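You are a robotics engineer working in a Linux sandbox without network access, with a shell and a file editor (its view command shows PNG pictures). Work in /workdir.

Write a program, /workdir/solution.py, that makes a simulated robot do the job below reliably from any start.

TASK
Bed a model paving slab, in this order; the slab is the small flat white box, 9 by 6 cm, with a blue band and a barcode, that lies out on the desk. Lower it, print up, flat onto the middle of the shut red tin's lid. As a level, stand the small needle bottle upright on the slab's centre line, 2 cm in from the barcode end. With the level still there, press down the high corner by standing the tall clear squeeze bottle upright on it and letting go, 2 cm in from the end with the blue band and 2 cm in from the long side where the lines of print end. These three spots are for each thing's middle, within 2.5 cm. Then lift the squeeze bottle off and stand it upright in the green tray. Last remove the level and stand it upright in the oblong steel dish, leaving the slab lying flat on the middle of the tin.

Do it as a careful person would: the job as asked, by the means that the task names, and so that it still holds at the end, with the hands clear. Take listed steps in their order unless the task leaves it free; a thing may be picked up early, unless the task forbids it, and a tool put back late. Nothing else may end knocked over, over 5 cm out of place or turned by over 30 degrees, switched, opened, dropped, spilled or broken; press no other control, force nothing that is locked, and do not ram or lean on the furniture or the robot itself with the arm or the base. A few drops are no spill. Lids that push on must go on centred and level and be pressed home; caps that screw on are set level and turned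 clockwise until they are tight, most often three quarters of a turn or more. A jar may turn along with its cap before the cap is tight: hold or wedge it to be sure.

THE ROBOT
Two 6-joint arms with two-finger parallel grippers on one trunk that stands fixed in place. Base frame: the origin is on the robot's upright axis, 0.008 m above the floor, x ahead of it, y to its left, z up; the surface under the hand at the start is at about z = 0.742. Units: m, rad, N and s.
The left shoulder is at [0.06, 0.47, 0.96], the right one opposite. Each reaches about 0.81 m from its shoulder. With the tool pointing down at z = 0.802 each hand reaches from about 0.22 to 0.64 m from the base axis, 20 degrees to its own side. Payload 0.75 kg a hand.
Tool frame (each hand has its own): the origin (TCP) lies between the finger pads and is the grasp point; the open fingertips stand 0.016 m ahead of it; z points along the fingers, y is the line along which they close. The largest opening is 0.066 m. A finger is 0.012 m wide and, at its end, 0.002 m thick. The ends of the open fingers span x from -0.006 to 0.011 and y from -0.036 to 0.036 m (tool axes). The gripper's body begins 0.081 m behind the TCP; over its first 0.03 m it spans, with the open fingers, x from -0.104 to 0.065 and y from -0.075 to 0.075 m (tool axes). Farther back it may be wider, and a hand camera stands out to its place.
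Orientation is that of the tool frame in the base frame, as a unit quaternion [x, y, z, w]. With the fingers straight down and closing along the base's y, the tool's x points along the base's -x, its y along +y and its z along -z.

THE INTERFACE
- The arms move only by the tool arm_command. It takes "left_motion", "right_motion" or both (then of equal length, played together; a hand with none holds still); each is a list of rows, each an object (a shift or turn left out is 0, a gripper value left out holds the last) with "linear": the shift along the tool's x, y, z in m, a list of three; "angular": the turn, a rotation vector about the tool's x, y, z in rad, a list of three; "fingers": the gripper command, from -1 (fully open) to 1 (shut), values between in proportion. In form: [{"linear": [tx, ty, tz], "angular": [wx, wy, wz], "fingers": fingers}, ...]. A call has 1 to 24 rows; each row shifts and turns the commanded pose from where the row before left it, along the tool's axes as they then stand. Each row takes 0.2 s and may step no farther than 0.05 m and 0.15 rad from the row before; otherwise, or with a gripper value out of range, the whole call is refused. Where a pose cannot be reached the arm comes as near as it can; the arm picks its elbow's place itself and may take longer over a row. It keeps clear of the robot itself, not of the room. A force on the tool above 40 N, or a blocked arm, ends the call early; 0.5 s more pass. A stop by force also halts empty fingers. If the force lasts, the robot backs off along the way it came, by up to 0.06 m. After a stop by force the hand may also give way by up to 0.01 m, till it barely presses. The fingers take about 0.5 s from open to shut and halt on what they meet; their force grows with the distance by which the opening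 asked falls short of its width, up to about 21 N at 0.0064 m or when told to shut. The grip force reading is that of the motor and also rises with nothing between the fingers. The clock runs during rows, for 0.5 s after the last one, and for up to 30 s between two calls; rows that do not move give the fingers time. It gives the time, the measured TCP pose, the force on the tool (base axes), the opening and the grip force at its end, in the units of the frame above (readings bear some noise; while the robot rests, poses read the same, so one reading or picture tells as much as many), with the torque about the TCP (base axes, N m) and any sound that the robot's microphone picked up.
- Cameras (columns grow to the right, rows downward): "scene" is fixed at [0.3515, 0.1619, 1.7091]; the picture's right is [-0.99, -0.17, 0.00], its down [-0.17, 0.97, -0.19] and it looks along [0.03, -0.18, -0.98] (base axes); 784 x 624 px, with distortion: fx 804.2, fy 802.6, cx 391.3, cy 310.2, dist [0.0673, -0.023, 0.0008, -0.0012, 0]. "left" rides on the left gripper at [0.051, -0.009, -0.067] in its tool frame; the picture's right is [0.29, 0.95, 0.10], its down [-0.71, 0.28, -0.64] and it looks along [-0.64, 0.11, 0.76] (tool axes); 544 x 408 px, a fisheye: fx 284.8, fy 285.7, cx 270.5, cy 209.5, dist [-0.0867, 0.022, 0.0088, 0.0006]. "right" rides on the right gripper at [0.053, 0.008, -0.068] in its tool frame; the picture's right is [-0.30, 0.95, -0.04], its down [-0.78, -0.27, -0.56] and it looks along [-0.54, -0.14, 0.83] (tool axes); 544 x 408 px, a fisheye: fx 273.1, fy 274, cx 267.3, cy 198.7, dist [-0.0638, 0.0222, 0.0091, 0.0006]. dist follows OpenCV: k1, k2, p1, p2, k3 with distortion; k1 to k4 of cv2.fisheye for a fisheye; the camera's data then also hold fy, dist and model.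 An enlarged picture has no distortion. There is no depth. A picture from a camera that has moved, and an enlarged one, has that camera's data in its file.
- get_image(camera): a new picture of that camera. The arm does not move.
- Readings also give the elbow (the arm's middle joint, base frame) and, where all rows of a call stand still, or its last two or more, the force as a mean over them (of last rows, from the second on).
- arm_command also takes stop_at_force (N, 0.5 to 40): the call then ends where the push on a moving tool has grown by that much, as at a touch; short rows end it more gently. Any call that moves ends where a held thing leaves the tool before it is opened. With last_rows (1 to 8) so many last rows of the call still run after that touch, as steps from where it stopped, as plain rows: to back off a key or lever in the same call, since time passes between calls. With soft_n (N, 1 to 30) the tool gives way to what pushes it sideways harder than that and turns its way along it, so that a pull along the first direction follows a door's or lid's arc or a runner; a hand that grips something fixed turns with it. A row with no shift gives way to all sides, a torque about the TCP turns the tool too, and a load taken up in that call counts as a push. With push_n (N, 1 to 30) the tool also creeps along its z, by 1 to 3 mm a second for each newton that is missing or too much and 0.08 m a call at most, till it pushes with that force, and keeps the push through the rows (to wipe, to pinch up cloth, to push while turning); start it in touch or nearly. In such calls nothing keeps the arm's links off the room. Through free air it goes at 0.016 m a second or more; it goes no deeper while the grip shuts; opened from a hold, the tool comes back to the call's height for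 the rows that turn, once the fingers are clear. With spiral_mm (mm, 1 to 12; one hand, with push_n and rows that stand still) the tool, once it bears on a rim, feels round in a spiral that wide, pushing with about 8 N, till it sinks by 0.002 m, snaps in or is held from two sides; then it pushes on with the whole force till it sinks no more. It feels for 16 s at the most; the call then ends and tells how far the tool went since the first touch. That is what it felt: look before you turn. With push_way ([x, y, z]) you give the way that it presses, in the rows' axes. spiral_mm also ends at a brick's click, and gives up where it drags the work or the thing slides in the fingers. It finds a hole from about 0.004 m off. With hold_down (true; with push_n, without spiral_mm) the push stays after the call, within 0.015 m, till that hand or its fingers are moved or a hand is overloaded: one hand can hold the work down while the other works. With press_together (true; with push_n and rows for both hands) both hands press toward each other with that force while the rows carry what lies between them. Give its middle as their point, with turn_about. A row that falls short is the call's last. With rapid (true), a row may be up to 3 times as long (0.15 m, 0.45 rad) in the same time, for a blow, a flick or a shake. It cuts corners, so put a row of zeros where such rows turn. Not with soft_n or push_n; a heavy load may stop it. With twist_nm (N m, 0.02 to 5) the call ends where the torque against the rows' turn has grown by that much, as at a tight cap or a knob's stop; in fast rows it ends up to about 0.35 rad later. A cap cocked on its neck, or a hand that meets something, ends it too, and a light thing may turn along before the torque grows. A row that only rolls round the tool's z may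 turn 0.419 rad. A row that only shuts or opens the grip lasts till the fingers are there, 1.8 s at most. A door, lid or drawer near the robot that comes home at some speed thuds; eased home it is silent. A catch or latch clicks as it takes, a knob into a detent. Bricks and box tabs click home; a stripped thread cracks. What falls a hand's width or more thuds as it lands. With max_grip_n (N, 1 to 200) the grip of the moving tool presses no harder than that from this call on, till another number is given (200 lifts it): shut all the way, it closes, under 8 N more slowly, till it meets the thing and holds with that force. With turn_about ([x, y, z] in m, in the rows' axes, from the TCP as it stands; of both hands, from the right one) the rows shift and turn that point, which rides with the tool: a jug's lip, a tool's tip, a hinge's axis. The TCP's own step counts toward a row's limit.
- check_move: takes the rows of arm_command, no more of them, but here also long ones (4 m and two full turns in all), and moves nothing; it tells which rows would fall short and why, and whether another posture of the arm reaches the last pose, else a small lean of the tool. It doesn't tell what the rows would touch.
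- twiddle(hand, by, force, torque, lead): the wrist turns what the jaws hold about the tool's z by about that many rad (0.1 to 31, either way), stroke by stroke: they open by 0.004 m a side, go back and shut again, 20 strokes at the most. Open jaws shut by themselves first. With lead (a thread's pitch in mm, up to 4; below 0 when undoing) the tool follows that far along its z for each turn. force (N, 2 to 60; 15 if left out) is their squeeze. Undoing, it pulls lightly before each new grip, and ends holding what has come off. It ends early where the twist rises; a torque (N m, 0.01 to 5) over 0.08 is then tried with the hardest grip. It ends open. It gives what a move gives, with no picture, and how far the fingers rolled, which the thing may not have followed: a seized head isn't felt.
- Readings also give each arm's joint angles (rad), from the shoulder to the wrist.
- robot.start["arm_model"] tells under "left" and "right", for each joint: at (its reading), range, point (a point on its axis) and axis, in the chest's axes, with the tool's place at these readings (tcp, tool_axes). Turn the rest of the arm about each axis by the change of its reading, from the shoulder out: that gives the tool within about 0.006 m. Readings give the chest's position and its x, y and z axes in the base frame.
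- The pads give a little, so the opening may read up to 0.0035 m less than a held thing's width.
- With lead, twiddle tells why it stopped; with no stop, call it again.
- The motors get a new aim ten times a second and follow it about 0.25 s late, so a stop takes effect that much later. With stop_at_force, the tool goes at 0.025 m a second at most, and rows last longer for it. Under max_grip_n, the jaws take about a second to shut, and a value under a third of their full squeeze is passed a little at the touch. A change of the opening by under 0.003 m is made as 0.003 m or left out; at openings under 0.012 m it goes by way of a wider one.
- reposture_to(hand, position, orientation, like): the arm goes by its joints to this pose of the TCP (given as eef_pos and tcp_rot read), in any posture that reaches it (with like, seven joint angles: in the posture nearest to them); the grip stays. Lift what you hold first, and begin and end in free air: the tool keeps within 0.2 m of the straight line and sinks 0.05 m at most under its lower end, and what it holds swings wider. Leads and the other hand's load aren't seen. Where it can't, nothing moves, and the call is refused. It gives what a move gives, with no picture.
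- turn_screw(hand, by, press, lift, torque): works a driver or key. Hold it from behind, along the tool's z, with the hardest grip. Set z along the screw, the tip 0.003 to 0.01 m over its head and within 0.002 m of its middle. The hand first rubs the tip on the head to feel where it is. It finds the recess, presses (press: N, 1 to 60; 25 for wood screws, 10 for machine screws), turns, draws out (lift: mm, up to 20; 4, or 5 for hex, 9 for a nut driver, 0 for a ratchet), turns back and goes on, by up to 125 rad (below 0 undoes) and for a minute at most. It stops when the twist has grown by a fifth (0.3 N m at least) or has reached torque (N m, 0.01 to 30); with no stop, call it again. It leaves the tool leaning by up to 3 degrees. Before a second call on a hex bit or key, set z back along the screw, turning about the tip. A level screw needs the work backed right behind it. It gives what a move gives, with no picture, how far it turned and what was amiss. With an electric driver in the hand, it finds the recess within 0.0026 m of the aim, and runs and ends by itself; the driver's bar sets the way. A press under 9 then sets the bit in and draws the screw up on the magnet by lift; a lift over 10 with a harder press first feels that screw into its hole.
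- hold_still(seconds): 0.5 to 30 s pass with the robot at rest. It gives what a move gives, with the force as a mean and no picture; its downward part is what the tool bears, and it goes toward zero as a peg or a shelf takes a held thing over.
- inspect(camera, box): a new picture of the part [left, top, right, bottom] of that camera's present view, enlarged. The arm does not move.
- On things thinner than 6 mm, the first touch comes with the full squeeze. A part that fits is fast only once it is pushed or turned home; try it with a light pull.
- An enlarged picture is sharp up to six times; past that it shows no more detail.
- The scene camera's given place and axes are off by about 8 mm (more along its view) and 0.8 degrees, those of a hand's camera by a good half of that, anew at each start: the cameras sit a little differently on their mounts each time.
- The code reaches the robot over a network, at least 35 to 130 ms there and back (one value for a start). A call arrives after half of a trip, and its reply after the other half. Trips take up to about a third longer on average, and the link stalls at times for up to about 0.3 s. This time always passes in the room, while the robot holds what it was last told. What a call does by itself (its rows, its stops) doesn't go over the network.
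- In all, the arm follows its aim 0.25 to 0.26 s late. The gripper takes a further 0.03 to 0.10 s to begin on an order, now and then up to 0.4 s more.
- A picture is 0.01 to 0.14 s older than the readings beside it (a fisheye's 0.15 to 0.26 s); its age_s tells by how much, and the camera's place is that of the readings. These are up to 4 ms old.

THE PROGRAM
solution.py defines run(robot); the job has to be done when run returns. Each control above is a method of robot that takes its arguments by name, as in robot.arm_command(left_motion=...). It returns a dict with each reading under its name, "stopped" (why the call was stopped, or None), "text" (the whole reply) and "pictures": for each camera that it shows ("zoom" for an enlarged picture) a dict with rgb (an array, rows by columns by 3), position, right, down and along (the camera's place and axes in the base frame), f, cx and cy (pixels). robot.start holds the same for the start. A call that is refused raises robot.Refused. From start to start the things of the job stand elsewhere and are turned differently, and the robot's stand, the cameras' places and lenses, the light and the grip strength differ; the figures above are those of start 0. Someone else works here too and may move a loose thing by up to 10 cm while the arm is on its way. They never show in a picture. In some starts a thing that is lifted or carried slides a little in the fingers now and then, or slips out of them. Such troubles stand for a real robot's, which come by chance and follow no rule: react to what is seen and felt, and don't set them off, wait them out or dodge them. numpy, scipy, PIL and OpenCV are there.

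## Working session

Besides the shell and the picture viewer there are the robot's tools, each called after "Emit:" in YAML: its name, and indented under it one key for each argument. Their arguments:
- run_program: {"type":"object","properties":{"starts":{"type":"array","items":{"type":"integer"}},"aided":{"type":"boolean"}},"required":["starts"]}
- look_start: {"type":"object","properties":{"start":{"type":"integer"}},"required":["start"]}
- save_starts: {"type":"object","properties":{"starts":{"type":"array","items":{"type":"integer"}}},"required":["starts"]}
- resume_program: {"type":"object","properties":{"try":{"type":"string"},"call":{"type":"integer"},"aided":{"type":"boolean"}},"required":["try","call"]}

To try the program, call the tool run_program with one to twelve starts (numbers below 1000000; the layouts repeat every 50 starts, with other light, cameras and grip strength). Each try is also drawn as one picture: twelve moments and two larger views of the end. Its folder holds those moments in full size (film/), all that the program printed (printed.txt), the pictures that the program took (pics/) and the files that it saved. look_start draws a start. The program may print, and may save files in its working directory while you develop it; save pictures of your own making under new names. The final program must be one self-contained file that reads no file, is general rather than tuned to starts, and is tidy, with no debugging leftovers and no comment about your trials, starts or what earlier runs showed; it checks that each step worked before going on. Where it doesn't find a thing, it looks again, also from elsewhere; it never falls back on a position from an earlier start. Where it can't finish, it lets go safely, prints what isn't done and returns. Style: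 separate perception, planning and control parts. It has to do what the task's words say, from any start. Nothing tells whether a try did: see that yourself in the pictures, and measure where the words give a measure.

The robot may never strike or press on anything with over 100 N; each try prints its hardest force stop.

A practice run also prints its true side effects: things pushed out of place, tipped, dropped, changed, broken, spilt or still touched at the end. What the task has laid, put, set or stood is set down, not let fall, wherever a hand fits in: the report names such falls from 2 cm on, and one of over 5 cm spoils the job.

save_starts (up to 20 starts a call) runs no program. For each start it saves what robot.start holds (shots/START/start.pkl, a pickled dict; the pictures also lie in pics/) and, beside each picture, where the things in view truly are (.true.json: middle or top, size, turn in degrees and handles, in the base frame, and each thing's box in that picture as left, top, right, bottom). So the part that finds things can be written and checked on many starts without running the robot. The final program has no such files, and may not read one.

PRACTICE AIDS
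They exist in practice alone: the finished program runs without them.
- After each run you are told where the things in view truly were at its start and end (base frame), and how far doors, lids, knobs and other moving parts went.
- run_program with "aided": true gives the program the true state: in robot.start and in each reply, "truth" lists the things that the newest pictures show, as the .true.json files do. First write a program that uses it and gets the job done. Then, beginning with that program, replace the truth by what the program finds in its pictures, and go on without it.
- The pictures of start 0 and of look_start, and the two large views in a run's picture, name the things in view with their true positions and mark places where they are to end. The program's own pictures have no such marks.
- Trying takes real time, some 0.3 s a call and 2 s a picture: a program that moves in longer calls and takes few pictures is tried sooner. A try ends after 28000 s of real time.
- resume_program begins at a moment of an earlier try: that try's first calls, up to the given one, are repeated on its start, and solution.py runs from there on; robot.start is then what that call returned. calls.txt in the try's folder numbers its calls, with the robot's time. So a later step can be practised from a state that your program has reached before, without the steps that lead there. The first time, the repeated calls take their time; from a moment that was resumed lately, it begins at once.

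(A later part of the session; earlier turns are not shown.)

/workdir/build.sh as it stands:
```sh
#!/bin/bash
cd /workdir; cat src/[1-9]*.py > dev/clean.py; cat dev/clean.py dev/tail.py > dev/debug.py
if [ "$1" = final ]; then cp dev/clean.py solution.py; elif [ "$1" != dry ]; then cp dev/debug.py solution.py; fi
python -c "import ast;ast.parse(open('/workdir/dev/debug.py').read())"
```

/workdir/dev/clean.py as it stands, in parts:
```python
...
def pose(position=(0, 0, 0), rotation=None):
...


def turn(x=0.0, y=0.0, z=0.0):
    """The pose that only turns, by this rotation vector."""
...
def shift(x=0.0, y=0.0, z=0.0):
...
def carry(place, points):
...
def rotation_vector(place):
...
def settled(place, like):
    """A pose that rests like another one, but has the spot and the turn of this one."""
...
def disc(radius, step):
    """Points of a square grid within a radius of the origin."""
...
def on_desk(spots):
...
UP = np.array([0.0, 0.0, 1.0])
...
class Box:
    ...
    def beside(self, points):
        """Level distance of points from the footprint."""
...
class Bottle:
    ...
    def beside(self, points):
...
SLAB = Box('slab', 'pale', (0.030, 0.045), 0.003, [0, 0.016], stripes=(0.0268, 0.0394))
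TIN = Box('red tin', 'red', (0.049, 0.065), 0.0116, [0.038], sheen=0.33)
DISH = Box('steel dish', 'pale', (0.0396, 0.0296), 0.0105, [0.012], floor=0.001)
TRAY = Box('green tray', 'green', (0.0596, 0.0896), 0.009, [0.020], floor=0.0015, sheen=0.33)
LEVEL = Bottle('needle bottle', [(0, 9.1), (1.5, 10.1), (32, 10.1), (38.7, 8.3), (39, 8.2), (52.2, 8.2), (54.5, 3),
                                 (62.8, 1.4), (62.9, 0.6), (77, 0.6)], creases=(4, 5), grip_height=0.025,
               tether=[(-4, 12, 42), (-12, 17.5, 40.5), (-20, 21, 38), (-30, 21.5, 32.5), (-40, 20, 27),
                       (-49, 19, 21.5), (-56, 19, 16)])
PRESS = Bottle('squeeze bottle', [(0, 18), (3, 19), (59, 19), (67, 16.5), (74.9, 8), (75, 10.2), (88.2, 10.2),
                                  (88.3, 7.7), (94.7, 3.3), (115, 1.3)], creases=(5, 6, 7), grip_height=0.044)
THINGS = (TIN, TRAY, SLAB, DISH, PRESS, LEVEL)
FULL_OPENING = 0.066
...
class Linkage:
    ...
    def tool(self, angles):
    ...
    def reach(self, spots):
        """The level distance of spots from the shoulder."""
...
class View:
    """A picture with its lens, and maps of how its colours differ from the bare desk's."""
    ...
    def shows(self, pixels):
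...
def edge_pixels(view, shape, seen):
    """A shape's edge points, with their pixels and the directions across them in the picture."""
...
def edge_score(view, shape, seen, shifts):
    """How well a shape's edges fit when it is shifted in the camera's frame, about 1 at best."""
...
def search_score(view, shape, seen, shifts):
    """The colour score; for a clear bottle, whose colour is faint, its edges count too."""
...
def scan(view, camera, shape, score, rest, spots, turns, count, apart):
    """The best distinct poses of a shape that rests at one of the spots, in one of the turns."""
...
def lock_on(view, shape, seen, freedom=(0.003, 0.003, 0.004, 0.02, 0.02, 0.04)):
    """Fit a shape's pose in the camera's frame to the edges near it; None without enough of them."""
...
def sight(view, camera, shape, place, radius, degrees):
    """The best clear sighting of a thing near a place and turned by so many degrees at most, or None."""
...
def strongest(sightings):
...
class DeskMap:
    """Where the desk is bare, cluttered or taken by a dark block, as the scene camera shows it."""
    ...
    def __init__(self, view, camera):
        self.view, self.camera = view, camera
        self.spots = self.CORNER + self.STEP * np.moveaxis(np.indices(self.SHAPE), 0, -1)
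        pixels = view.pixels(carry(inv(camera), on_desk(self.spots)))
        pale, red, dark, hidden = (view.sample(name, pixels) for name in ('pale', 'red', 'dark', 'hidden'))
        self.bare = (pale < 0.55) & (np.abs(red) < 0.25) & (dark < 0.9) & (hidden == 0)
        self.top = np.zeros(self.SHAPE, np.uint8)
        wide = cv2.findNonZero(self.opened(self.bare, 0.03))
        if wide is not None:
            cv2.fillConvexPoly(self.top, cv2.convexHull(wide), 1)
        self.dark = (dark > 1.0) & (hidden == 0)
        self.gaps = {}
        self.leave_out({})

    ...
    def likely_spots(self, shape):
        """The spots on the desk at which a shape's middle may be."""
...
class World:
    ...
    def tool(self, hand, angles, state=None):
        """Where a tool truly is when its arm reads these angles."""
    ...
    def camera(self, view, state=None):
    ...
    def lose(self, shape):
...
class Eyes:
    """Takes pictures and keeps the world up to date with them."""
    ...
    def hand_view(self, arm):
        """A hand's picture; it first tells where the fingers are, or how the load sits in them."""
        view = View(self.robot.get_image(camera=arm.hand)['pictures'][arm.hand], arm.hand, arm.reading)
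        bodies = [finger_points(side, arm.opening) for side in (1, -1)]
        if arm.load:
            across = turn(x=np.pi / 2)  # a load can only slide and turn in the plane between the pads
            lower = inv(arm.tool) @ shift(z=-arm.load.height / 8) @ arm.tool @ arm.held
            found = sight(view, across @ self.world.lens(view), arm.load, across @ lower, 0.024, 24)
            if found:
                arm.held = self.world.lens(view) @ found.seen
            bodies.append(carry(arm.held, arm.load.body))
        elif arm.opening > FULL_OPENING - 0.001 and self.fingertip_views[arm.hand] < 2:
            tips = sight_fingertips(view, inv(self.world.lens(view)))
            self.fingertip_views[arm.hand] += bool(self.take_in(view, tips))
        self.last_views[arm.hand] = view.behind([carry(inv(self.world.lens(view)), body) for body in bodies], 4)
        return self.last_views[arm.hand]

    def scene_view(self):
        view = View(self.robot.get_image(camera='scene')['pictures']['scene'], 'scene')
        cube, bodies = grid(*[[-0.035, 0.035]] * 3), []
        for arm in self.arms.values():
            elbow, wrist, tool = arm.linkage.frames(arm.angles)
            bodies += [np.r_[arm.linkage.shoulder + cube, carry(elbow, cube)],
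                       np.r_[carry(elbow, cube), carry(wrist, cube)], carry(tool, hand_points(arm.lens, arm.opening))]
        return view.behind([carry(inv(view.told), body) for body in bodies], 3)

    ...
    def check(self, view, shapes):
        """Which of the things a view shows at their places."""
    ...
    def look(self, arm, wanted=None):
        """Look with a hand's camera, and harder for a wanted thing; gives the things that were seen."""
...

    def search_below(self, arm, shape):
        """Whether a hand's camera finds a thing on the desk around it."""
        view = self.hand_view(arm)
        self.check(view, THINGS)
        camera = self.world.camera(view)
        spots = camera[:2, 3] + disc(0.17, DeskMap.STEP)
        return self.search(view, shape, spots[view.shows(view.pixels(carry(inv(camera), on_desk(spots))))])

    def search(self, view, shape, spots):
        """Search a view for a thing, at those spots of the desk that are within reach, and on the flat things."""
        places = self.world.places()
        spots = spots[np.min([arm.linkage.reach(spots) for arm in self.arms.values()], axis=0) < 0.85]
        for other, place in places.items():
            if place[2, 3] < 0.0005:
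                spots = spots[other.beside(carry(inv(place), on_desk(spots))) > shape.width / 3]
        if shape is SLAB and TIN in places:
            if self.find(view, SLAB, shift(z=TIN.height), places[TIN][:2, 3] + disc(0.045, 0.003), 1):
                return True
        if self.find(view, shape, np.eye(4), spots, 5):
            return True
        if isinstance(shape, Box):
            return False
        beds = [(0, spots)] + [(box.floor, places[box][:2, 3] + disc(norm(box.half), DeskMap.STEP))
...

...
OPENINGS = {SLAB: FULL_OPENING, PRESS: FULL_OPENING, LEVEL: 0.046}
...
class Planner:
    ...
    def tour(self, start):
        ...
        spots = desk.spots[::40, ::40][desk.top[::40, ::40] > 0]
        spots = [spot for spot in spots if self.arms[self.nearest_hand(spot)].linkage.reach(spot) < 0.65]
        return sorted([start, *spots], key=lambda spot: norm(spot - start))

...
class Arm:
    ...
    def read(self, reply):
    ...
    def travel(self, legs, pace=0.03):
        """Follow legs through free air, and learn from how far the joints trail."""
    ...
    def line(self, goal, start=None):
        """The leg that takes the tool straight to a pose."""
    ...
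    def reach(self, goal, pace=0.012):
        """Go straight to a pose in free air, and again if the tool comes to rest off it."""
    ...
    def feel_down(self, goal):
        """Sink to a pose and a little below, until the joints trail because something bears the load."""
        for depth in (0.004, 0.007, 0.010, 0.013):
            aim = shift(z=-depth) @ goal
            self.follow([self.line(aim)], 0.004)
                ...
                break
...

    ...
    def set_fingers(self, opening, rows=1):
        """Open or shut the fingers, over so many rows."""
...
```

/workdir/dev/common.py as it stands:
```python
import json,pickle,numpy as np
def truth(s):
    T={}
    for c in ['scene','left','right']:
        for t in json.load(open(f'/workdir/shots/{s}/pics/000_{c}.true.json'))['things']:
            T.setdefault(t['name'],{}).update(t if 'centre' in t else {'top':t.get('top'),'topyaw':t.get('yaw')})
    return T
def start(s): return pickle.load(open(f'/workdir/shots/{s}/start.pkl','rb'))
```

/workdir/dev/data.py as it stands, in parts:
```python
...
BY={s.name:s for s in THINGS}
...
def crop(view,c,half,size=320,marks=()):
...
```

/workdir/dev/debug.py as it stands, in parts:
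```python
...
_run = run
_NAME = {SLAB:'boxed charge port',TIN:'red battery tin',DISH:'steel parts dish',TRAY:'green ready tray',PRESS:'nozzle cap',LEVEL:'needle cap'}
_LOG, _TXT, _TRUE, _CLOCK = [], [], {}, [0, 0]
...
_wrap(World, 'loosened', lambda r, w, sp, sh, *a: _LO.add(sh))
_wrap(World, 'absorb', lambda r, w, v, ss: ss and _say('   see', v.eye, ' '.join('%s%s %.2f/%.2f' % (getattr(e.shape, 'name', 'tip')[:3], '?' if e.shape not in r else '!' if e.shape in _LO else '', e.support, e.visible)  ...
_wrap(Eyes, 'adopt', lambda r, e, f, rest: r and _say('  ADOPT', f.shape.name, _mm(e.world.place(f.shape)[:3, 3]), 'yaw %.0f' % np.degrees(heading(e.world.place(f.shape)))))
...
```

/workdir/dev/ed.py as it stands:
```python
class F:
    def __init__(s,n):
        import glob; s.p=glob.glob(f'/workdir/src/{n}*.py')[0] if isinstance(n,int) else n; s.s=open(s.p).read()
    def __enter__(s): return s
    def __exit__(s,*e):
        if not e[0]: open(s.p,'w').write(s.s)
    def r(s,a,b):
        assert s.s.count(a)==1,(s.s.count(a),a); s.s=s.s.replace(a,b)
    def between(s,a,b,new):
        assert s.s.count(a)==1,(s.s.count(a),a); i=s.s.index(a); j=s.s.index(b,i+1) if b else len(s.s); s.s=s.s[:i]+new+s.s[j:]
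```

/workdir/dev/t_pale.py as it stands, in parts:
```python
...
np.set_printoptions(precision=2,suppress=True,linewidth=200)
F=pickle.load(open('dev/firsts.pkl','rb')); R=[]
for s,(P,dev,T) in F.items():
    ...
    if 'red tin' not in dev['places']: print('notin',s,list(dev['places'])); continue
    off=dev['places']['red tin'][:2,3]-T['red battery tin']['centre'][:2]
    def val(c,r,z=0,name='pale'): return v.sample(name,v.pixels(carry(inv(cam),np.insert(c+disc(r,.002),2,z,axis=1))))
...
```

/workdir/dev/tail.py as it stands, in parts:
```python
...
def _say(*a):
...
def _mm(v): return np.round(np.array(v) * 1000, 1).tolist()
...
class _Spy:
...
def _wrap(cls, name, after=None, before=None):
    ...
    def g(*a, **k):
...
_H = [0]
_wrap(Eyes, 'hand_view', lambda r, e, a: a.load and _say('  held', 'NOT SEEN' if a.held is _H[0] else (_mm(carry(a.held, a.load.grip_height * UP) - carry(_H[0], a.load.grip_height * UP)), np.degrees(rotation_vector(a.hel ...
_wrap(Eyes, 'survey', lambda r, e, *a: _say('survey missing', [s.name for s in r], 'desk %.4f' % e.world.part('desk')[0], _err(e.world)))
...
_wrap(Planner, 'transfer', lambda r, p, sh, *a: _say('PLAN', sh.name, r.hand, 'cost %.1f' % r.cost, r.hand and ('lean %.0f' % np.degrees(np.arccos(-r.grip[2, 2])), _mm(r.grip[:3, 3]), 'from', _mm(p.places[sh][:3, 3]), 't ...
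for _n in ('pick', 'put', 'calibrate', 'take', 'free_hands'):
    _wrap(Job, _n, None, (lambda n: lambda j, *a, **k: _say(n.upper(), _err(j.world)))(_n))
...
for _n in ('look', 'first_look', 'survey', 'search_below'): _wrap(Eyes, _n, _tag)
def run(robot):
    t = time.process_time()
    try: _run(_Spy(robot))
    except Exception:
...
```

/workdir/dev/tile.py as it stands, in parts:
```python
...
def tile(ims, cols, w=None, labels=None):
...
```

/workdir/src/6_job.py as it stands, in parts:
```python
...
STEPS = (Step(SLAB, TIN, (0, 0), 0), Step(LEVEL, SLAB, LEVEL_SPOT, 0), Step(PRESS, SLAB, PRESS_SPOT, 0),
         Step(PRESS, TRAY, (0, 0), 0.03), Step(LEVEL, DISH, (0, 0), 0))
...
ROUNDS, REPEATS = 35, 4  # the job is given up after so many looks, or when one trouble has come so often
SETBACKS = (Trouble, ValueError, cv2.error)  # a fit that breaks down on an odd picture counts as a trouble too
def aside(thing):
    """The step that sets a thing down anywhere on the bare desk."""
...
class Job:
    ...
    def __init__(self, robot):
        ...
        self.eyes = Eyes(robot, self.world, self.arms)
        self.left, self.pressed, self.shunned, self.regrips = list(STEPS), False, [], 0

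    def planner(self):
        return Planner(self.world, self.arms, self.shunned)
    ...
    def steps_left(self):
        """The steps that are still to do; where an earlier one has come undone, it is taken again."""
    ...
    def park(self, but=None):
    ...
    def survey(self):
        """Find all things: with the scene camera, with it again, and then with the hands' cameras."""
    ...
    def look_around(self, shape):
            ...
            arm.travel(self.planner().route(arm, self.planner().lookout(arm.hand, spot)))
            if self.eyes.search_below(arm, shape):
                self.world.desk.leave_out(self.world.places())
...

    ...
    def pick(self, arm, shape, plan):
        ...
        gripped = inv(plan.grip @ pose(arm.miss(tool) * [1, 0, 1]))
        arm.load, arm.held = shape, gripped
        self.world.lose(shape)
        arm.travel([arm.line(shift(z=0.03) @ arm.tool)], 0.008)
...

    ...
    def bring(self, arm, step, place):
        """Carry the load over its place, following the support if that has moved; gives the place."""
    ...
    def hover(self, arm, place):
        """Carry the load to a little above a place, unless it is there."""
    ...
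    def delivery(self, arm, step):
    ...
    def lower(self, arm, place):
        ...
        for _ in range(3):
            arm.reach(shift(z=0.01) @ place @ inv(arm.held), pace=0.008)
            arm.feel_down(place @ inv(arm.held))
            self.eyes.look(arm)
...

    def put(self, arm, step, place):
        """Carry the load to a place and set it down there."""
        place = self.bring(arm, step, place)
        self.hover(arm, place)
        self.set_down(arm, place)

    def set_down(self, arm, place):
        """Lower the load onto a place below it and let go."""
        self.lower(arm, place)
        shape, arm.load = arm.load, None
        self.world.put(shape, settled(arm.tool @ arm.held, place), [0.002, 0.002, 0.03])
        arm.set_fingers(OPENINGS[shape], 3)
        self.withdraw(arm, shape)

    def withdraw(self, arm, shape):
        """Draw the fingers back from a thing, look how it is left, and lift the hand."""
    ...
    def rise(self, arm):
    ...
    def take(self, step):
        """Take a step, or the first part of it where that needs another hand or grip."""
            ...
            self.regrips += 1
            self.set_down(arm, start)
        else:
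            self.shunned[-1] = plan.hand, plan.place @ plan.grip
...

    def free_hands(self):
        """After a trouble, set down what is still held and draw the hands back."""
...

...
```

View /workdir/view/a.png

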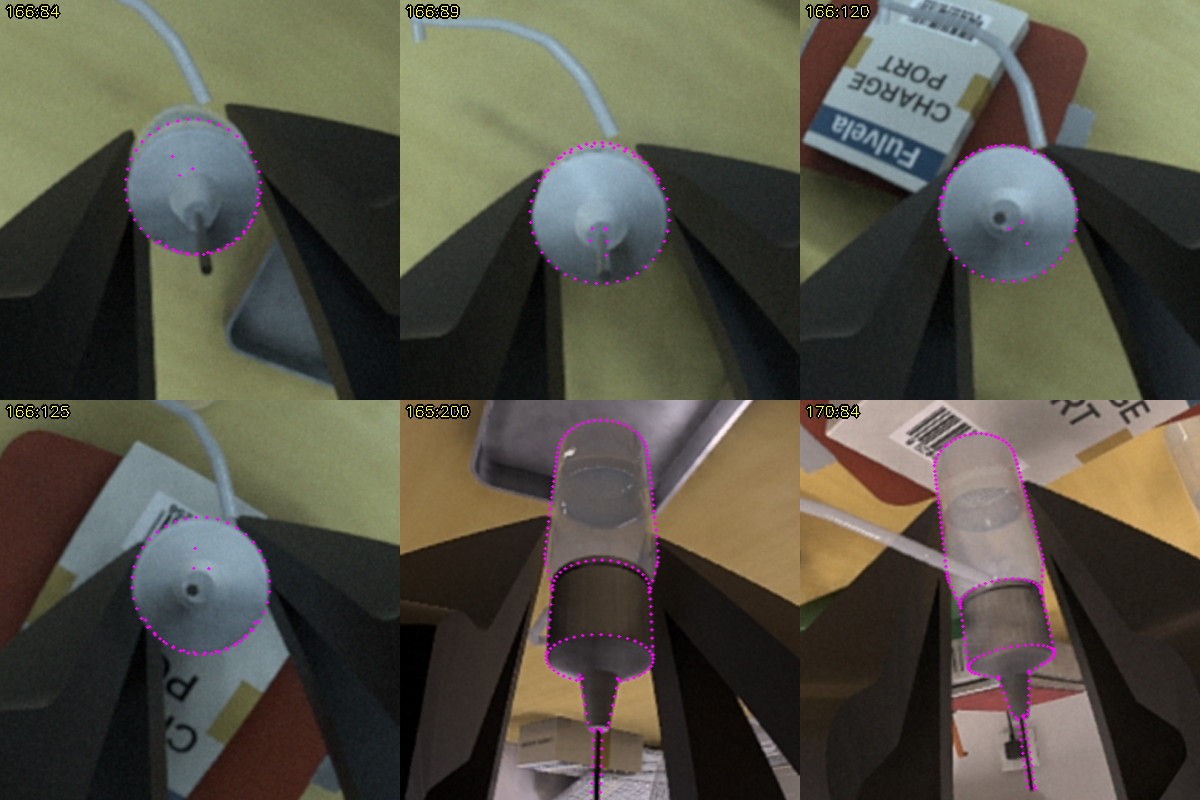

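```bash
cd /workdir && dev/tr 24 166 17 48 'see \|survey' | cut -c1-120; grep -l "get down" runs/01[6-9]*/printed.txt runs/02*/printed.txt
```

```text
17 TAKE red[-3,-1] gre[-3,-2] sla[-4,-1] ste[-3,1] squ[-3,-1] nee[-5,-2]
17 PLAN slab left cost 3.5 ('lean 10',[0.0,-11.4,20.2],'from',[301.8,-65.4,0.0],'to',[305.7,97.0,38.0])
17 PICK red[-3,-1] gre[-3,-2] sla[-4,-1] ste[-3,1] squ[-3,-1] nee[-5,-2]
19 go l err [0.6,1.5,3.5] q [2,-16,19,1,-9,-1] z 132.0
21 fingers (0.066,) 0.066 [294.7,-64.1,132.4]
22 go l err [0.9,0.7,-3.3] q [1,14,-17,1,14,-2] z 76.0
23 go l err [0.1,-0.5,-0.4] q [1,2,-3,-3,0,5] z 78.9
23 reach miss [-0.0,-0.5,0.4] [1.9,2.3,3.5] at [301.9,-66.2,78.9]
25 go l err [0.7,-0.2,1.8] q [2,0,-6,-3,6,4] z 43.7
25 reach miss [-0.9,-0.2,-1.6] [0.8,2.6,-0.2] at [307.3,-66.4,43.7]
27 TRUE boxed charge port [0.307,-0.066,0.759] yaw 92.0 tilt 0
27 go l err [2.6,-4.7,12.9] q [0,-13,-18,3,10,1] z 33.1
27 TROUBLE the fingers don't get down beside the slab
27 FREE_HANDS red[-6,-2] gre[-6,-3] sla[-8,0] ste[-7,-1] squ[-6,-2] nee[-8,-4]
28 go l err [0.9,-2.0,3.4] q [1,2,-14,-3,4,6] z 115.1
29 go l err [-0.6,0.8,0.3] q [-2,-8,14,3,-9,0] z 240.3
30 go l err [1.1,-1.4,-2.9] q [4,8,4,3,-10,4] z 237.8
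33 TAKE red[-6,-1] gre[-6,-1] sla[-7,-1] ste[-7,0] squ[-6,-1] nee[-7,-2]
33 PLAN slab left cost 6.5 ('lean 10',[0.0,-11.4,20.2],'from',[299.6,-66.6,0.0],'to',[302.7,96.8,38.0])
33 PICK red[-6,-1] gre[-6,-1] sla[-7,-1] ste[-7,0] squ[-6,-1] nee[-7,-2]
35 go l err [1.5,-0.6,2.7] q [1,-4,-2,2,-2,0] z 131.3
37 fingers (0.066,) 0.066 [292.6,-66.9,131.3]
38 go l err [-0.2,0.8,-0.3] q [0,-2,6,0,-2,1] z 79.0
38 reach miss [0.2,0.8,0.2] [-1.5,0.9,1.0] at [300.2,-66.5,79.0]
40 go l err [1.8,-0.0,2.5] q [3,-4,-1,-1,0,4] z 44.4
41 go l err [0.6,0.5,-0.5] q [1,2,-2,2,2,-2] z 41.4
41 reach miss [-0.5,0.5,0.6] [-2.6,-1.1,-1.8] at [307.5,-66.9,41.4]
43 go l err [1.1,-0.6,2.1] q [1,1,-9,-1,6,0] z 22.3
45 fingers (0,) 0.0582 [312.5,-68.4,22.5]
46 TRUE boxed charge port [0.307,-0.067,0.787] yaw 92.0 tilt 1
46 go l err [-0.8,0.6,-2.4] q [1,4,-2,-6,2,5] z 50.2
47 held ([-0.2,0.5,0.3],[0.3,-0.2,0.4])
47 PUT red[-7,-2] gre[-7,-2] ste[-9,-1] squ[-7,-1] nee[-8,-3]
48 TRUE boxed charge port [0.319,-0.033,0.836] yaw 92.0 tilt 0
runs/016_start24/printed.txt
runs/017_start34/printed.txt
runs/024_start166/printed.txt
```

```bash
cd /workdir && PYTHONPATH=dev python - <<'E'
from ed import F
with F(2) as f:
    f.r("""        self.bare = (pale < 0.55) & (np.abs(red) < 0.25) & (dark < 0.9) & (hidden == 0)
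""","""        greys = pale[(pale > 0.3) & (dark < 0.5) & (hidden == 0)]  # how far they stand out differs with the light
        self.bare = (pale < 0.55 * np.median([1, *greys])) & (np.abs(red) < 0.25) & (dark < 0.9) & (hidden == 0)
""")
    f.r("self.view, self.camera = view, camera\n","self.camera = camera\n")
with F(3) as f:
    f.between("""            across = turn(x=np.pi / 2)""","""            bodies.append(""","""            arm.held = self.slide(view, arm) @ arm.held
""")
    f.r("""    def scene_view(self):
""","""    def slide(self, view, arm):
        \"\"\"The shift by which a load is seen to have slid; it does so between the pads, and mostly downward.\"\"\"
        lens, load, across = self.world.lens(view), arm.load, turn(x=np.pi / 2)
        lower = inv(arm.tool) @ shift(z=-load.height / 8) @ arm.tool @ arm.held
        found = sight(view, across @ lens, load, across @ lower, 0.008 + load.height / 7, 0)
        if not found:
            return pose()
        return pose(carry(lens @ found.seen - arm.held, found.points.mean(axis=0)))

    def scene_view(self):
""")
    f.between("""    def search_below(""","""    def search(""","""    def search_below(self, arm, shape, spot):
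        \"\"\"Whether a hand's camera finds a thing on the desk around a spot.\"\"\"
        view, spots = self.hand_view(arm), spot + disc(0.17, DeskMap.STEP)
        self.check(view, THINGS)
        pixels = view.pixels(carry(inv(self.world.camera(view)), on_desk(spots)))
        return self.search(view, shape, spots[view.shows(pixels)])

""")
with F(4) as f:
    f.r("linkage.reach(spot) < 0.65]","linkage.reach(spot) < 0.75]")
with F(6) as f:
    f.r("self.eyes.search_below(arm, shape)","self.eyes.search_below(arm, shape, spot)")
    f.r("""        self.left, self.pressed, self.shunned, self.regrips = list(STEPS), False, [], 0
""","""        self.left, self.pressed, self.shunned, self.regrips = list(STEPS), False, [], 0
        self.taken_from = None  # where the thing that was gripped last stood
""")
    f.r("""        arm.load, arm.held = shape, gripped
""","""        arm.load, arm.held, self.taken_from = shape, gripped, self.world.place(shape)
""")
    f.r("""            arm.reach(shift(z=0.01) @ place @ inv(arm.held), pace=0.008)
""","")
    f.between("""    def put(self""","""        shape, arm.load = arm.load, None""","""    def put(self, arm, step, place):
        \"\"\"Carry the load to a place and set it down there.\"\"\"
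        place = self.bring(arm, step, place)
        self.hover(arm, place)
        self.lower(arm, place)
        self.let_go(arm, place)

    def put_back(self, arm):
        \"\"\"Set the load down by feel where it was taken from.\"\"\"
        self.hover(arm, self.taken_from)
        arm.feel_down(self.taken_from @ inv(arm.held))
        self.let_go(arm, self.taken_from)

    def let_go(self, arm, place):
""")
    f.r("""            self.set_down(arm, start)
""","""            self.lower(arm, self.taken_from)
            self.let_go(arm, self.taken_from)
""")
    f.between("""    def free_hands(self):""","""

def run(robot)""","""    def unload(self, arm, at_once):
        \"\"\"Set the load down, unless it has slipped out: on a free spot, or at once where it was taken from.\"\"\"
        arm.set_fingers(0)
        if arm.opening < 0.7 * arm.load.width:
            self.world.put(arm.load, settled(arm.tool @ arm.held, pose()))
            self.world.lose(arm.load)
            arm.load = None
        elif at_once:
            self.put_back(arm)
        else:
            self.eyes.look(arm)
            self.put(arm, aside(arm.load), self.delivery(arm, aside(arm.load)))

    def retreat(self, arm):
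        \"\"\"Open an empty hand, draw it back from the things and park the arm.\"\"\"
        if arm.opening < FULL_OPENING - 0.001:
            arm.set_fingers(max(arm.opening + 0.025, OPENINGS[LEVEL]), 3)
        if not arm.parked:
            if arm.tool[2, 3] < 0.15:
                arm.travel([arm.line(arm.tool @ shift(z=-0.08))], 0.012)
            self.rise(arm)
            arm.park()

    def recover(self):
        \"\"\"After a trouble, free the hands and draw them back; gives whether that worked.\"\"\"
        for attempt in range(2 * REPEATS):
            try:
                for arm in self.arms.values():
                    if arm.load:
                        self.unload(arm, at_once=attempt > 1)
                    self.retreat(arm)
                return True
            except SETBACKS as trouble:
                print(f'Trouble: {trouble}.')
        return False

    def work(self):
        troubles = Counter()
        for _ in range(ROUNDS):
            try:
                self.survey()
                self.left = self.steps_left()
                if not self.left:
                    print('Done.')
                    return
                self.take(self.left[0])
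            except SETBACKS as trouble:
                print(f'Trouble: {trouble}.')
                troubles[str(trouble)] += 1
                if not self.recover() or troubles[str(trouble)] == REPEATS:
                    break
        for step in self.left:
            if step.support:
                print(f'Not done: the {step.thing.name} is still to go to the {step.support.name}.')
""")
with F(5) as f:
    f.r("""        for depth in (0.004, 0.007, 0.010, 0.013):
""","""        self.reach(shift(z=0.01) @ goal, pace=0.008)
        for depth in (0.004, 0.007, 0.010, 0.013):
""")
E
sed -i "s/'take', 'free_hands'/'take', 'recover', 'put_back'/" dev/tail.py
python - <<'E'
s=open('/workdir/dev/tail.py').read()
a=s.index("_wrap(Eyes, 'hand_view', lambda r, e, a: a.load"); b=s.index("\n",a)
s=s[:a]+"_wrap(Eyes, 'slide', lambda r, e, v, a: _say('  held', _mm(r[:3, 3]) if r[:3, 3].any() else 'NOT SEEN'))"+s[b:]
open('/workdir/dev/tail.py','w').write(s)
E
grep -n "desk.view\|\.desk\.camera" src/*.py; ./build.sh dry; sed -n '/def run(robot)/,$p' src/6_job.py; sed -n '/for step in self.left/,+6p' src/6_job.py
cat > dev/t_held3.py <<'E'
from data import *
from types import SimpleNamespace as NS
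import glob
# first held picture of each carry: prior from the last picture before the grip
CAP={SLAB:('boxed charge port',.008),LEVEL:('needle cap',.0587),PRESS:('nozzle cap',.0953)}
rng=np.random.default_rng(1); R={}
for p in pickle.load(open(f'/tmp/held{sys.argv[1]}.pkl','rb')):
    sh=BY[p['load']]
    v=View(p['P'],p['eye']); tool=p['camera']@inv(p['lens'])
    if p['tilt']>3: continue
    pl=tool@p['held']; g=carry(pl,sh.grip_height*UP); pl=settled(pl,shift(z=p['z'])); pl[:2,3]=g[:2]
    sl=rng.choice([0,max(.007,sh.height/4)]); prior=inv(tool)@shift(z=sl)@pl
    e=Eyes.slide(NS(world=NS(lens=lambda v:p['lens'])),v,NS(load=sh,tool=tool,held=prior))
    d=1000*(tool@e@prior-pl)[:3,3] if e[:3,3].any() else np.full(3,np.nan)
    R.setdefault(sh.name,[]).append((norm(d[:2]),d[2]))
    if not norm(d)<5: print(p['tag'],sh.name[:3],'slide %.0f'%(sl*1e3),d.round(1),'lean %.0f'%np.degrees(np.arcsin(p['held'][0,2])))
for k,a in R.items(): a=np.array(a); print(k,len(a),np.nanmean(a,0),np.nanstd(a,0))
E
sed -i "s/z=z,tag/z=z,tilt=T[nm].get('tilt',0),tag/" dev/t_held.py
(OMP_NUM_THREADS=1 python dev/t_held.py 0 19 20 24 && OMP_NUM_THREADS=1 python dev/t_held3.py 0) > /tmp/h0.txt 2>&1 & (OMP_NUM_THREADS=1 python dev/t_held.py 1 19 20 24 && OMP_NUM_THREADS=1 python dev/t_held3.py 1) > /tmp/h1.txt 2>&1; wait; cat /tmp/h0.txt /tmp/h1.txt
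```

```text
def run(robot):
    Job(robot).work()
        for step in self.left:
            if step.support:
                print(f'Not done: the {step.thing.name} is still to go to the {step.support.name}.')


def run(robot):
    Job(robot).work()
201
024:166:84 nee slide 0 [-4.6 -4.6  0.3] lean 36
024:166:129 nee slide 19 [nan nan nan] lean 25
slab 40 [ 0.07 -0.35] [0.03 0.78]
needle bottle 79 [0.35 0.5 ] [0.82 0.64]
squeeze bottle 75 [0.13 0.6 ] [0.09 0.74]
229
019:34:75 nee slide 19 [nan nan nan] lean -31
020:155:159 squ slide 0 [nan nan nan] lean -20
020:155:163 squ slide 29 [nan nan nan] lean -21
024:167:88 sla slide 0 [-16.4   0.6  -0.3] lean -61
slab 54 [ 0.52 -0.24] [2.28 0.68]
needle bottle 87 [0.19 0.78] [0.18 0.84]
squeeze bottle 75 [0.1  0.76] [0.07 0.67]
```

```bash
cd /workdir && cat > dev/t_held4.py <<'E'
from data import *
ims=[];L=[]
for p in pickle.load(open(f'/tmp/held1.pkl','rb')):
    if p['tag'] not in sys.argv[1:]: continue
    sh=BY[p['load']]
    v=View(p['P'],p['eye']); tool=p['camera']@inv(p['lens']); across=turn(x=np.pi/2)
    pl=tool@p['held']; g=carry(pl,sh.grip_height*UP); pl=settled(pl,shift(z=p['z'])); pl[:2,3]=g[:2]
    sh.sure=.3
    e=sight(v,across@p['lens'],sh,across@inv(tool)@pl,.02,0)
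    px=edge_pixels(v,sh,e.seen)[1]
    ims.append(crop(v,px.mean(0),200,400,[(px,(255,0,255)),(e.pixels,(0,255,0))])); L.append(p['tag']+' %.2f/%.2f'%(e.support,e.visible))
cv2.imwrite('/workdir/view/a.png',tile(ims,3,None,L))
E
OMP_NUM_THREADS=1 python dev/t_held4.py 019:34:75 020:155:159 020:155:163
```

```text
Traceback (most recent call last):
  File "/workdir/dev/t_held4.py", line 10, in <module>
    px=edge_pixels(v,sh,e.seen)[1]
                        ^^^^^^
AttributeError: 'NoneType' object has no attribute 'seen'
```

View /workdir/view/a.png

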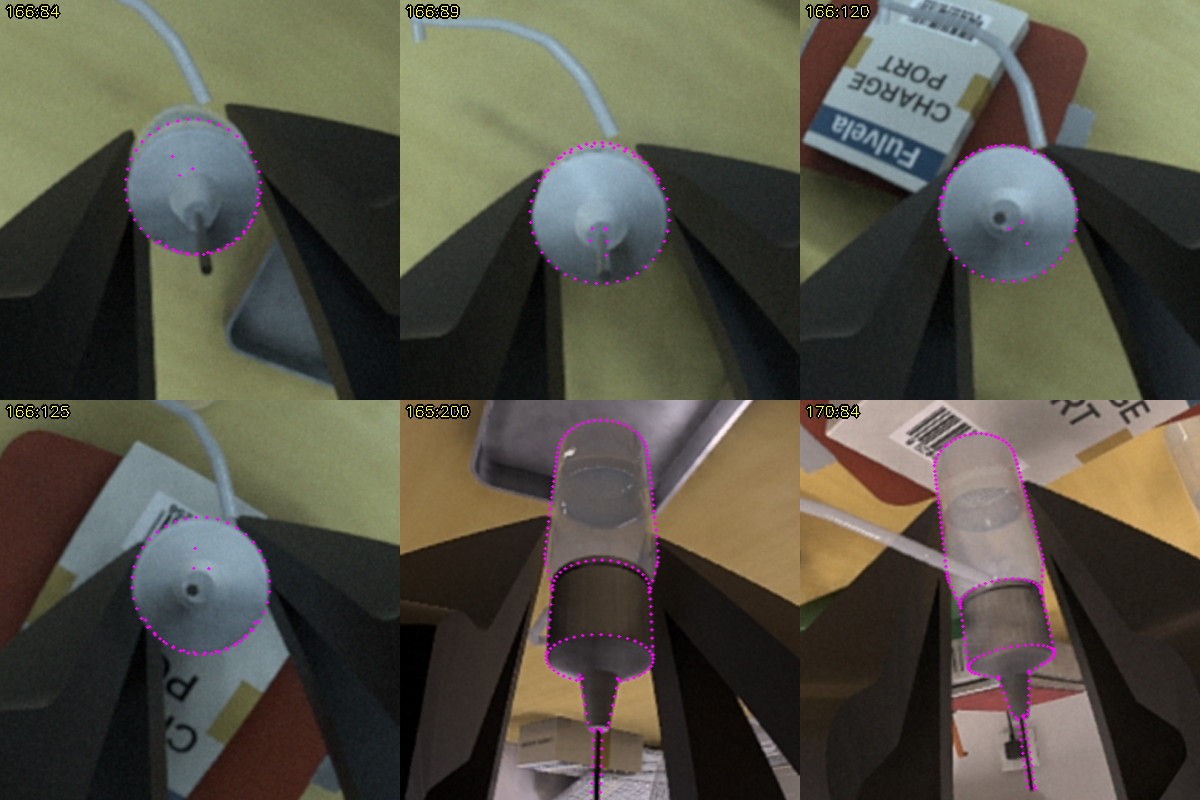

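```bash
cd /workdir && PYTHONPATH=dev python - <<'E'
from ed import F
with F(3) as f:
    f.r("""        found = sight(view, across @ lens, load, across @ lower, 0.008 + load.height / 7, 0)
""","""        found = strongest(sight(view, across @ lens, load, across @ shift(y=side) @ lower, 0.008 + load.height / 7, 0)
                          for side in (0, -0.001, 0.001))
""")
E
./build.sh dry; (OMP_NUM_THREADS=1 python dev/t_held3.py 0) > /tmp/h0.txt 2>&1 & (time OMP_NUM_THREADS=1 python dev/t_held3.py 1) > /tmp/h1.txt 2>&1; wait; cat /tmp/h0.txt /tmp/h1.txt
cat > dev/t_rankbox.py <<'E'
import pickle,sys; sys.path.insert(0,'dev')
from clean import *
F=pickle.load(open('dev/firsts.pkl','rb')); M={}
TN={SLAB:'boxed charge port',TIN:'red battery tin',DISH:'steel parts dish',TRAY:'green ready tray'}
for s,(P,dev,T) in list(F.items())[int(sys.argv[1])::2]:
    v=View(P,'scene'); cam=dev['camera']; D=DeskMap(v,cam); T={t['name']:t for t in T if 'centre' in t}
    off=dev['places']['green tray'][:2,3]-T['green ready tray']['centre'][:2] if 'green tray' in dev['places'] else 0
    done=[]
    for sh in (TIN,TRAY,SLAB,DISH):
        true=dev['places'][sh.name][:2,3] if sh.name in dev['places'] else T[TN[sh]]['centre'][:2]+off
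        sp=D.likely_spots(sh); sp=sp[np.minimum(norm(sp-[.06,.47],axis=1),norm(sp-[.06,-.47],axis=1))<.85]
        for o in done: sp=sp[o.beside(carry(inv(dev['places'][o.name]),on_desk(sp)))>sh.width/3]
        if sh.name in dev['places']: done.append(sh)
        C=scan(v,cam,sh,search_score,np.eye(4),sp,np.radians(np.arange(0,180,6)),30,.02)
        sc=[search_score(v,sh,inv(cam)@p,[(0,0,0)])[0] for p in C]; ok=[norm(p[:2,3]-true)<.018 for p in C]
        row=(ok.index(True),sc[ok.index(True)]) if any(ok) else (99,-1)
        M[s,sh.name]=row
        if row[0]>0 or row[1]<.65: print(s,sh.name,'%d %.2f'%row)
for n in TN:
    A=np.array([v for k,v in M.items() if k[1]==n.name]); print(n.name,A.mean(0).round(2),A[:,1].min().round(2))
E
for i in 0 1; do OMP_NUM_THREADS=1 python dev/t_rankbox.py $i > /tmp/h$i.txt 2>&1 & done; wait; cat /tmp/h0.txt /tmp/h1.txt
```

```text
024:166:84 nee slide 0 [-4.6 -4.6  0.3] lean 36
slab 40 [ 0.08 -0.35] [0.03 0.78]
needle bottle 79 [0.44 0.5 ] [0.93 0.64]
squeeze bottle 75 [0.13 0.61] [0.09 0.74]
019:34:75 nee slide 19 [nan nan nan] lean -31
020:155:159 squ slide 0 [nan nan nan] lean -20
020:155:163 squ slide 29 [nan nan nan] lean -21
024:167:88 sla slide 0 [-16.4   0.6  -0.3] lean -61
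slab 54 [ 0.52 -0.24] [2.28 0.67]
needle bottle 87 [0.2  0.78] [0.19 0.84]
squeeze bottle 75 [0.11 0.76] [0.08 0.66]

real	1m5.398s
user	1m5.200s
sys	0m0.413s
Traceback (most recent call last):
  File "/workdir/dev/t_rankbox.py", line 7, in <module>
    off=dev['places']['green tray'][:2,3]-T['green ready tray']['centre'][:2] if 'green tray' in dev['places'] else 0
                                          ~^^^^^^^^^^^^^^^^^^^^
KeyError: 'green ready tray'
Traceback (most recent call last):
  File "/workdir/dev/t_rankbox.py", line 7, in <module>
    off=dev['places']['green tray'][:2,3]-T['green ready tray']['centre'][:2] if 'green tray' in dev['places'] else 0
                                          ~^^^^^^^^^^^^^^^^^^^^
KeyError: 'green ready tray'
```

```bash
cd /workdir && cat > dev/t_held4.py <<'E'
from data import *
ims=[];L=[]
for p in pickle.load(open(f'/tmp/held1.pkl','rb')):
    if p['tag'] not in sys.argv[1:]: continue
    sh=BY[p['load']]
    v=View(p['P'],p['eye']); tool=p['camera']@inv(p['lens']); across=turn(x=np.pi/2)
    pl=tool@p['held']; g=carry(pl,sh.grip_height*UP); pl=settled(pl,shift(z=p['z'])); pl[:2,3]=g[:2]
    px=edge_pixels(v,sh,inv(p['camera'])@pl)[1]; p2=edge_pixels(v,sh,inv(p['lens'])@p['held'])[1]
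    e=lock_on(v,sh,inv(p['camera'])@pl)
    print(np.degrees(rotation_vector(inv(tool)@pl@inv(p['held']))),edge_score(v,sh,inv(p['camera'])@pl,[(0,0,0)]),edge_score(v,sh,inv(p['lens'])@p['held'],[(0,0,0)]),e and e.support)
    ims.append(crop(v,px.mean(0),200,400,[(px,(255,0,255)),(p2,(0,255,0))])); L.append(p['tag'])
cv2.imwrite('/workdir/view/b.png',tile(ims,3,None,L))
E
OMP_NUM_THREADS=1 python dev/t_held4.py 019:34:75 020:155:159 020:155:163
sed -i "s/if 'green tray' in dev\['places'\] else 0/if 'green tray' in dev['places'] and 'green ready tray' in T else 0/" dev/t_rankbox.py
for i in 0 1; do OMP_NUM_THREADS=1 python dev/t_rankbox.py $i > /tmp/h$i.txt 2>&1 & done; wait; cat /tmp/h0.txt /tmp/h1.txt
```

```text
[-0.09  0.09  0.06] [0.54] [0.56] 0.5130890052356021
[-0.39 -0.28  0.14] [0.19] [1.29] None
[ 0.04 -0.29 -0.02] [0.3] [1.29] None
slab [0.   0.95] 0.85
red tin [0.   0.99] 0.92
steel dish [0.   0.96] 0.8
green tray [0.   0.96] 0.89
Traceback (most recent call last):
  File "/workdir/dev/t_rankbox.py", line 10, in <module>
    true=dev['places'][sh.name][:2,3] if sh.name in dev['places'] else T[TN[sh]]['centre'][:2]+off
                                                                       ~~~~~~~~~~~~~~~~~~~~~~~^~~~
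TypeError: can only concatenate list (not "int") to list
```

```bash
cd /workdir && sed -i "s/prior=inv(tool)@shift(z=sl)@pl/prior=nudge(rng.normal(size=6)*[.001,.0007,.001,.012,.012,.012])@inv(tool)@shift(z=sl)@pl/" dev/t_held3.py && sed -i 's/in T else 0/in T else np.zeros(2)/' dev/t_rankbox.py
for i in 0 1; do OMP_NUM_THREADS=1 python dev/t_held3.py $i > /tmp/h$i.txt 2>&1 & done; wait; cat /tmp/h0.txt /tmp/h1.txt
sed -i 's/for side in (0, -0.001, 0.001))/for side in (0,))/' dev/clean.py; echo WITHOUT
for i in 0 1; do OMP_NUM_THREADS=1 python dev/t_held3.py $i > /tmp/h$i.txt 2>&1 & done; wait; cat /tmp/h0.txt /tmp/h1.txt; OMP_NUM_THREADS=1 python dev/t_rankbox.py 1
```

```text
024:166:84 nee slide 0 [-4.9 -5.3  0.2] lean 36
slab 40 [ 0.23 -0.33] [0.12 0.81]
needle bottle 79 [0.82 0.51] [0.99 0.65]
squeeze bottle 75 [0.81 0.61] [0.42 0.76]
019:34:75 nee slide 19 [nan nan nan] lean -31
020:155:159 squ slide 0 [nan nan nan] lean -20
020:155:163 squ slide 29 [nan nan nan] lean -21
024:167:88 sla slide 0 [-16.    1.3  -0.4] lean -61
slab 54 [ 0.66 -0.24] [2.22 0.67]
needle bottle 87 [0.58 0.79] [0.33 0.82]
squeeze bottle 75 [0.83 0.77] [0.45 0.68]
WITHOUT
020:160:153 squ slide 29 [-0.8 -0.3 38. ] lean -10
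024:166:84 nee slide 0 [-4.9 -5.3  0.2] lean 36
024:166:129 nee slide 19 [nan nan nan] lean 25
024:168:67 nee slide 19 [nan nan nan] lean -19
slab 40 [ 0.23 -0.33] [0.12 0.81]
needle bottle 79 [0.78 0.49] [0.92 0.65]
squeeze bottle 75 [0.81 1.1 ] [0.42 4.35]
019:34:75 nee slide 19 [nan nan nan] lean -31
020:155:159 squ slide 0 [nan nan nan] lean -20
020:155:163 squ slide 29 [nan nan nan] lean -21
024:167:88 sla slide 0 [nan nan nan] lean -61
024:173:211 squ slide 29 [-0.9  0.1 37.7] lean -10
slab 54 [ 0.37 -0.23] [0.68 0.67]
needle bottle 87 [0.58 0.78] [0.34 0.84]
squeeze bottle 75 [0.84 1.27] [0.45 4.35]
168 slab 1 0.93
slab [0.03 0.94] 0.83
red tin [0.   0.99] 0.88
steel dish [0.   0.97] 0.66
green tray [0.   0.97] 0.78
```

```bash
cd /workdir && ./build.sh; du -sh runs; df -h . | tail -1
```

```text
9.6G	runs
/dev/vda        252G   12G   70G  15% /
```

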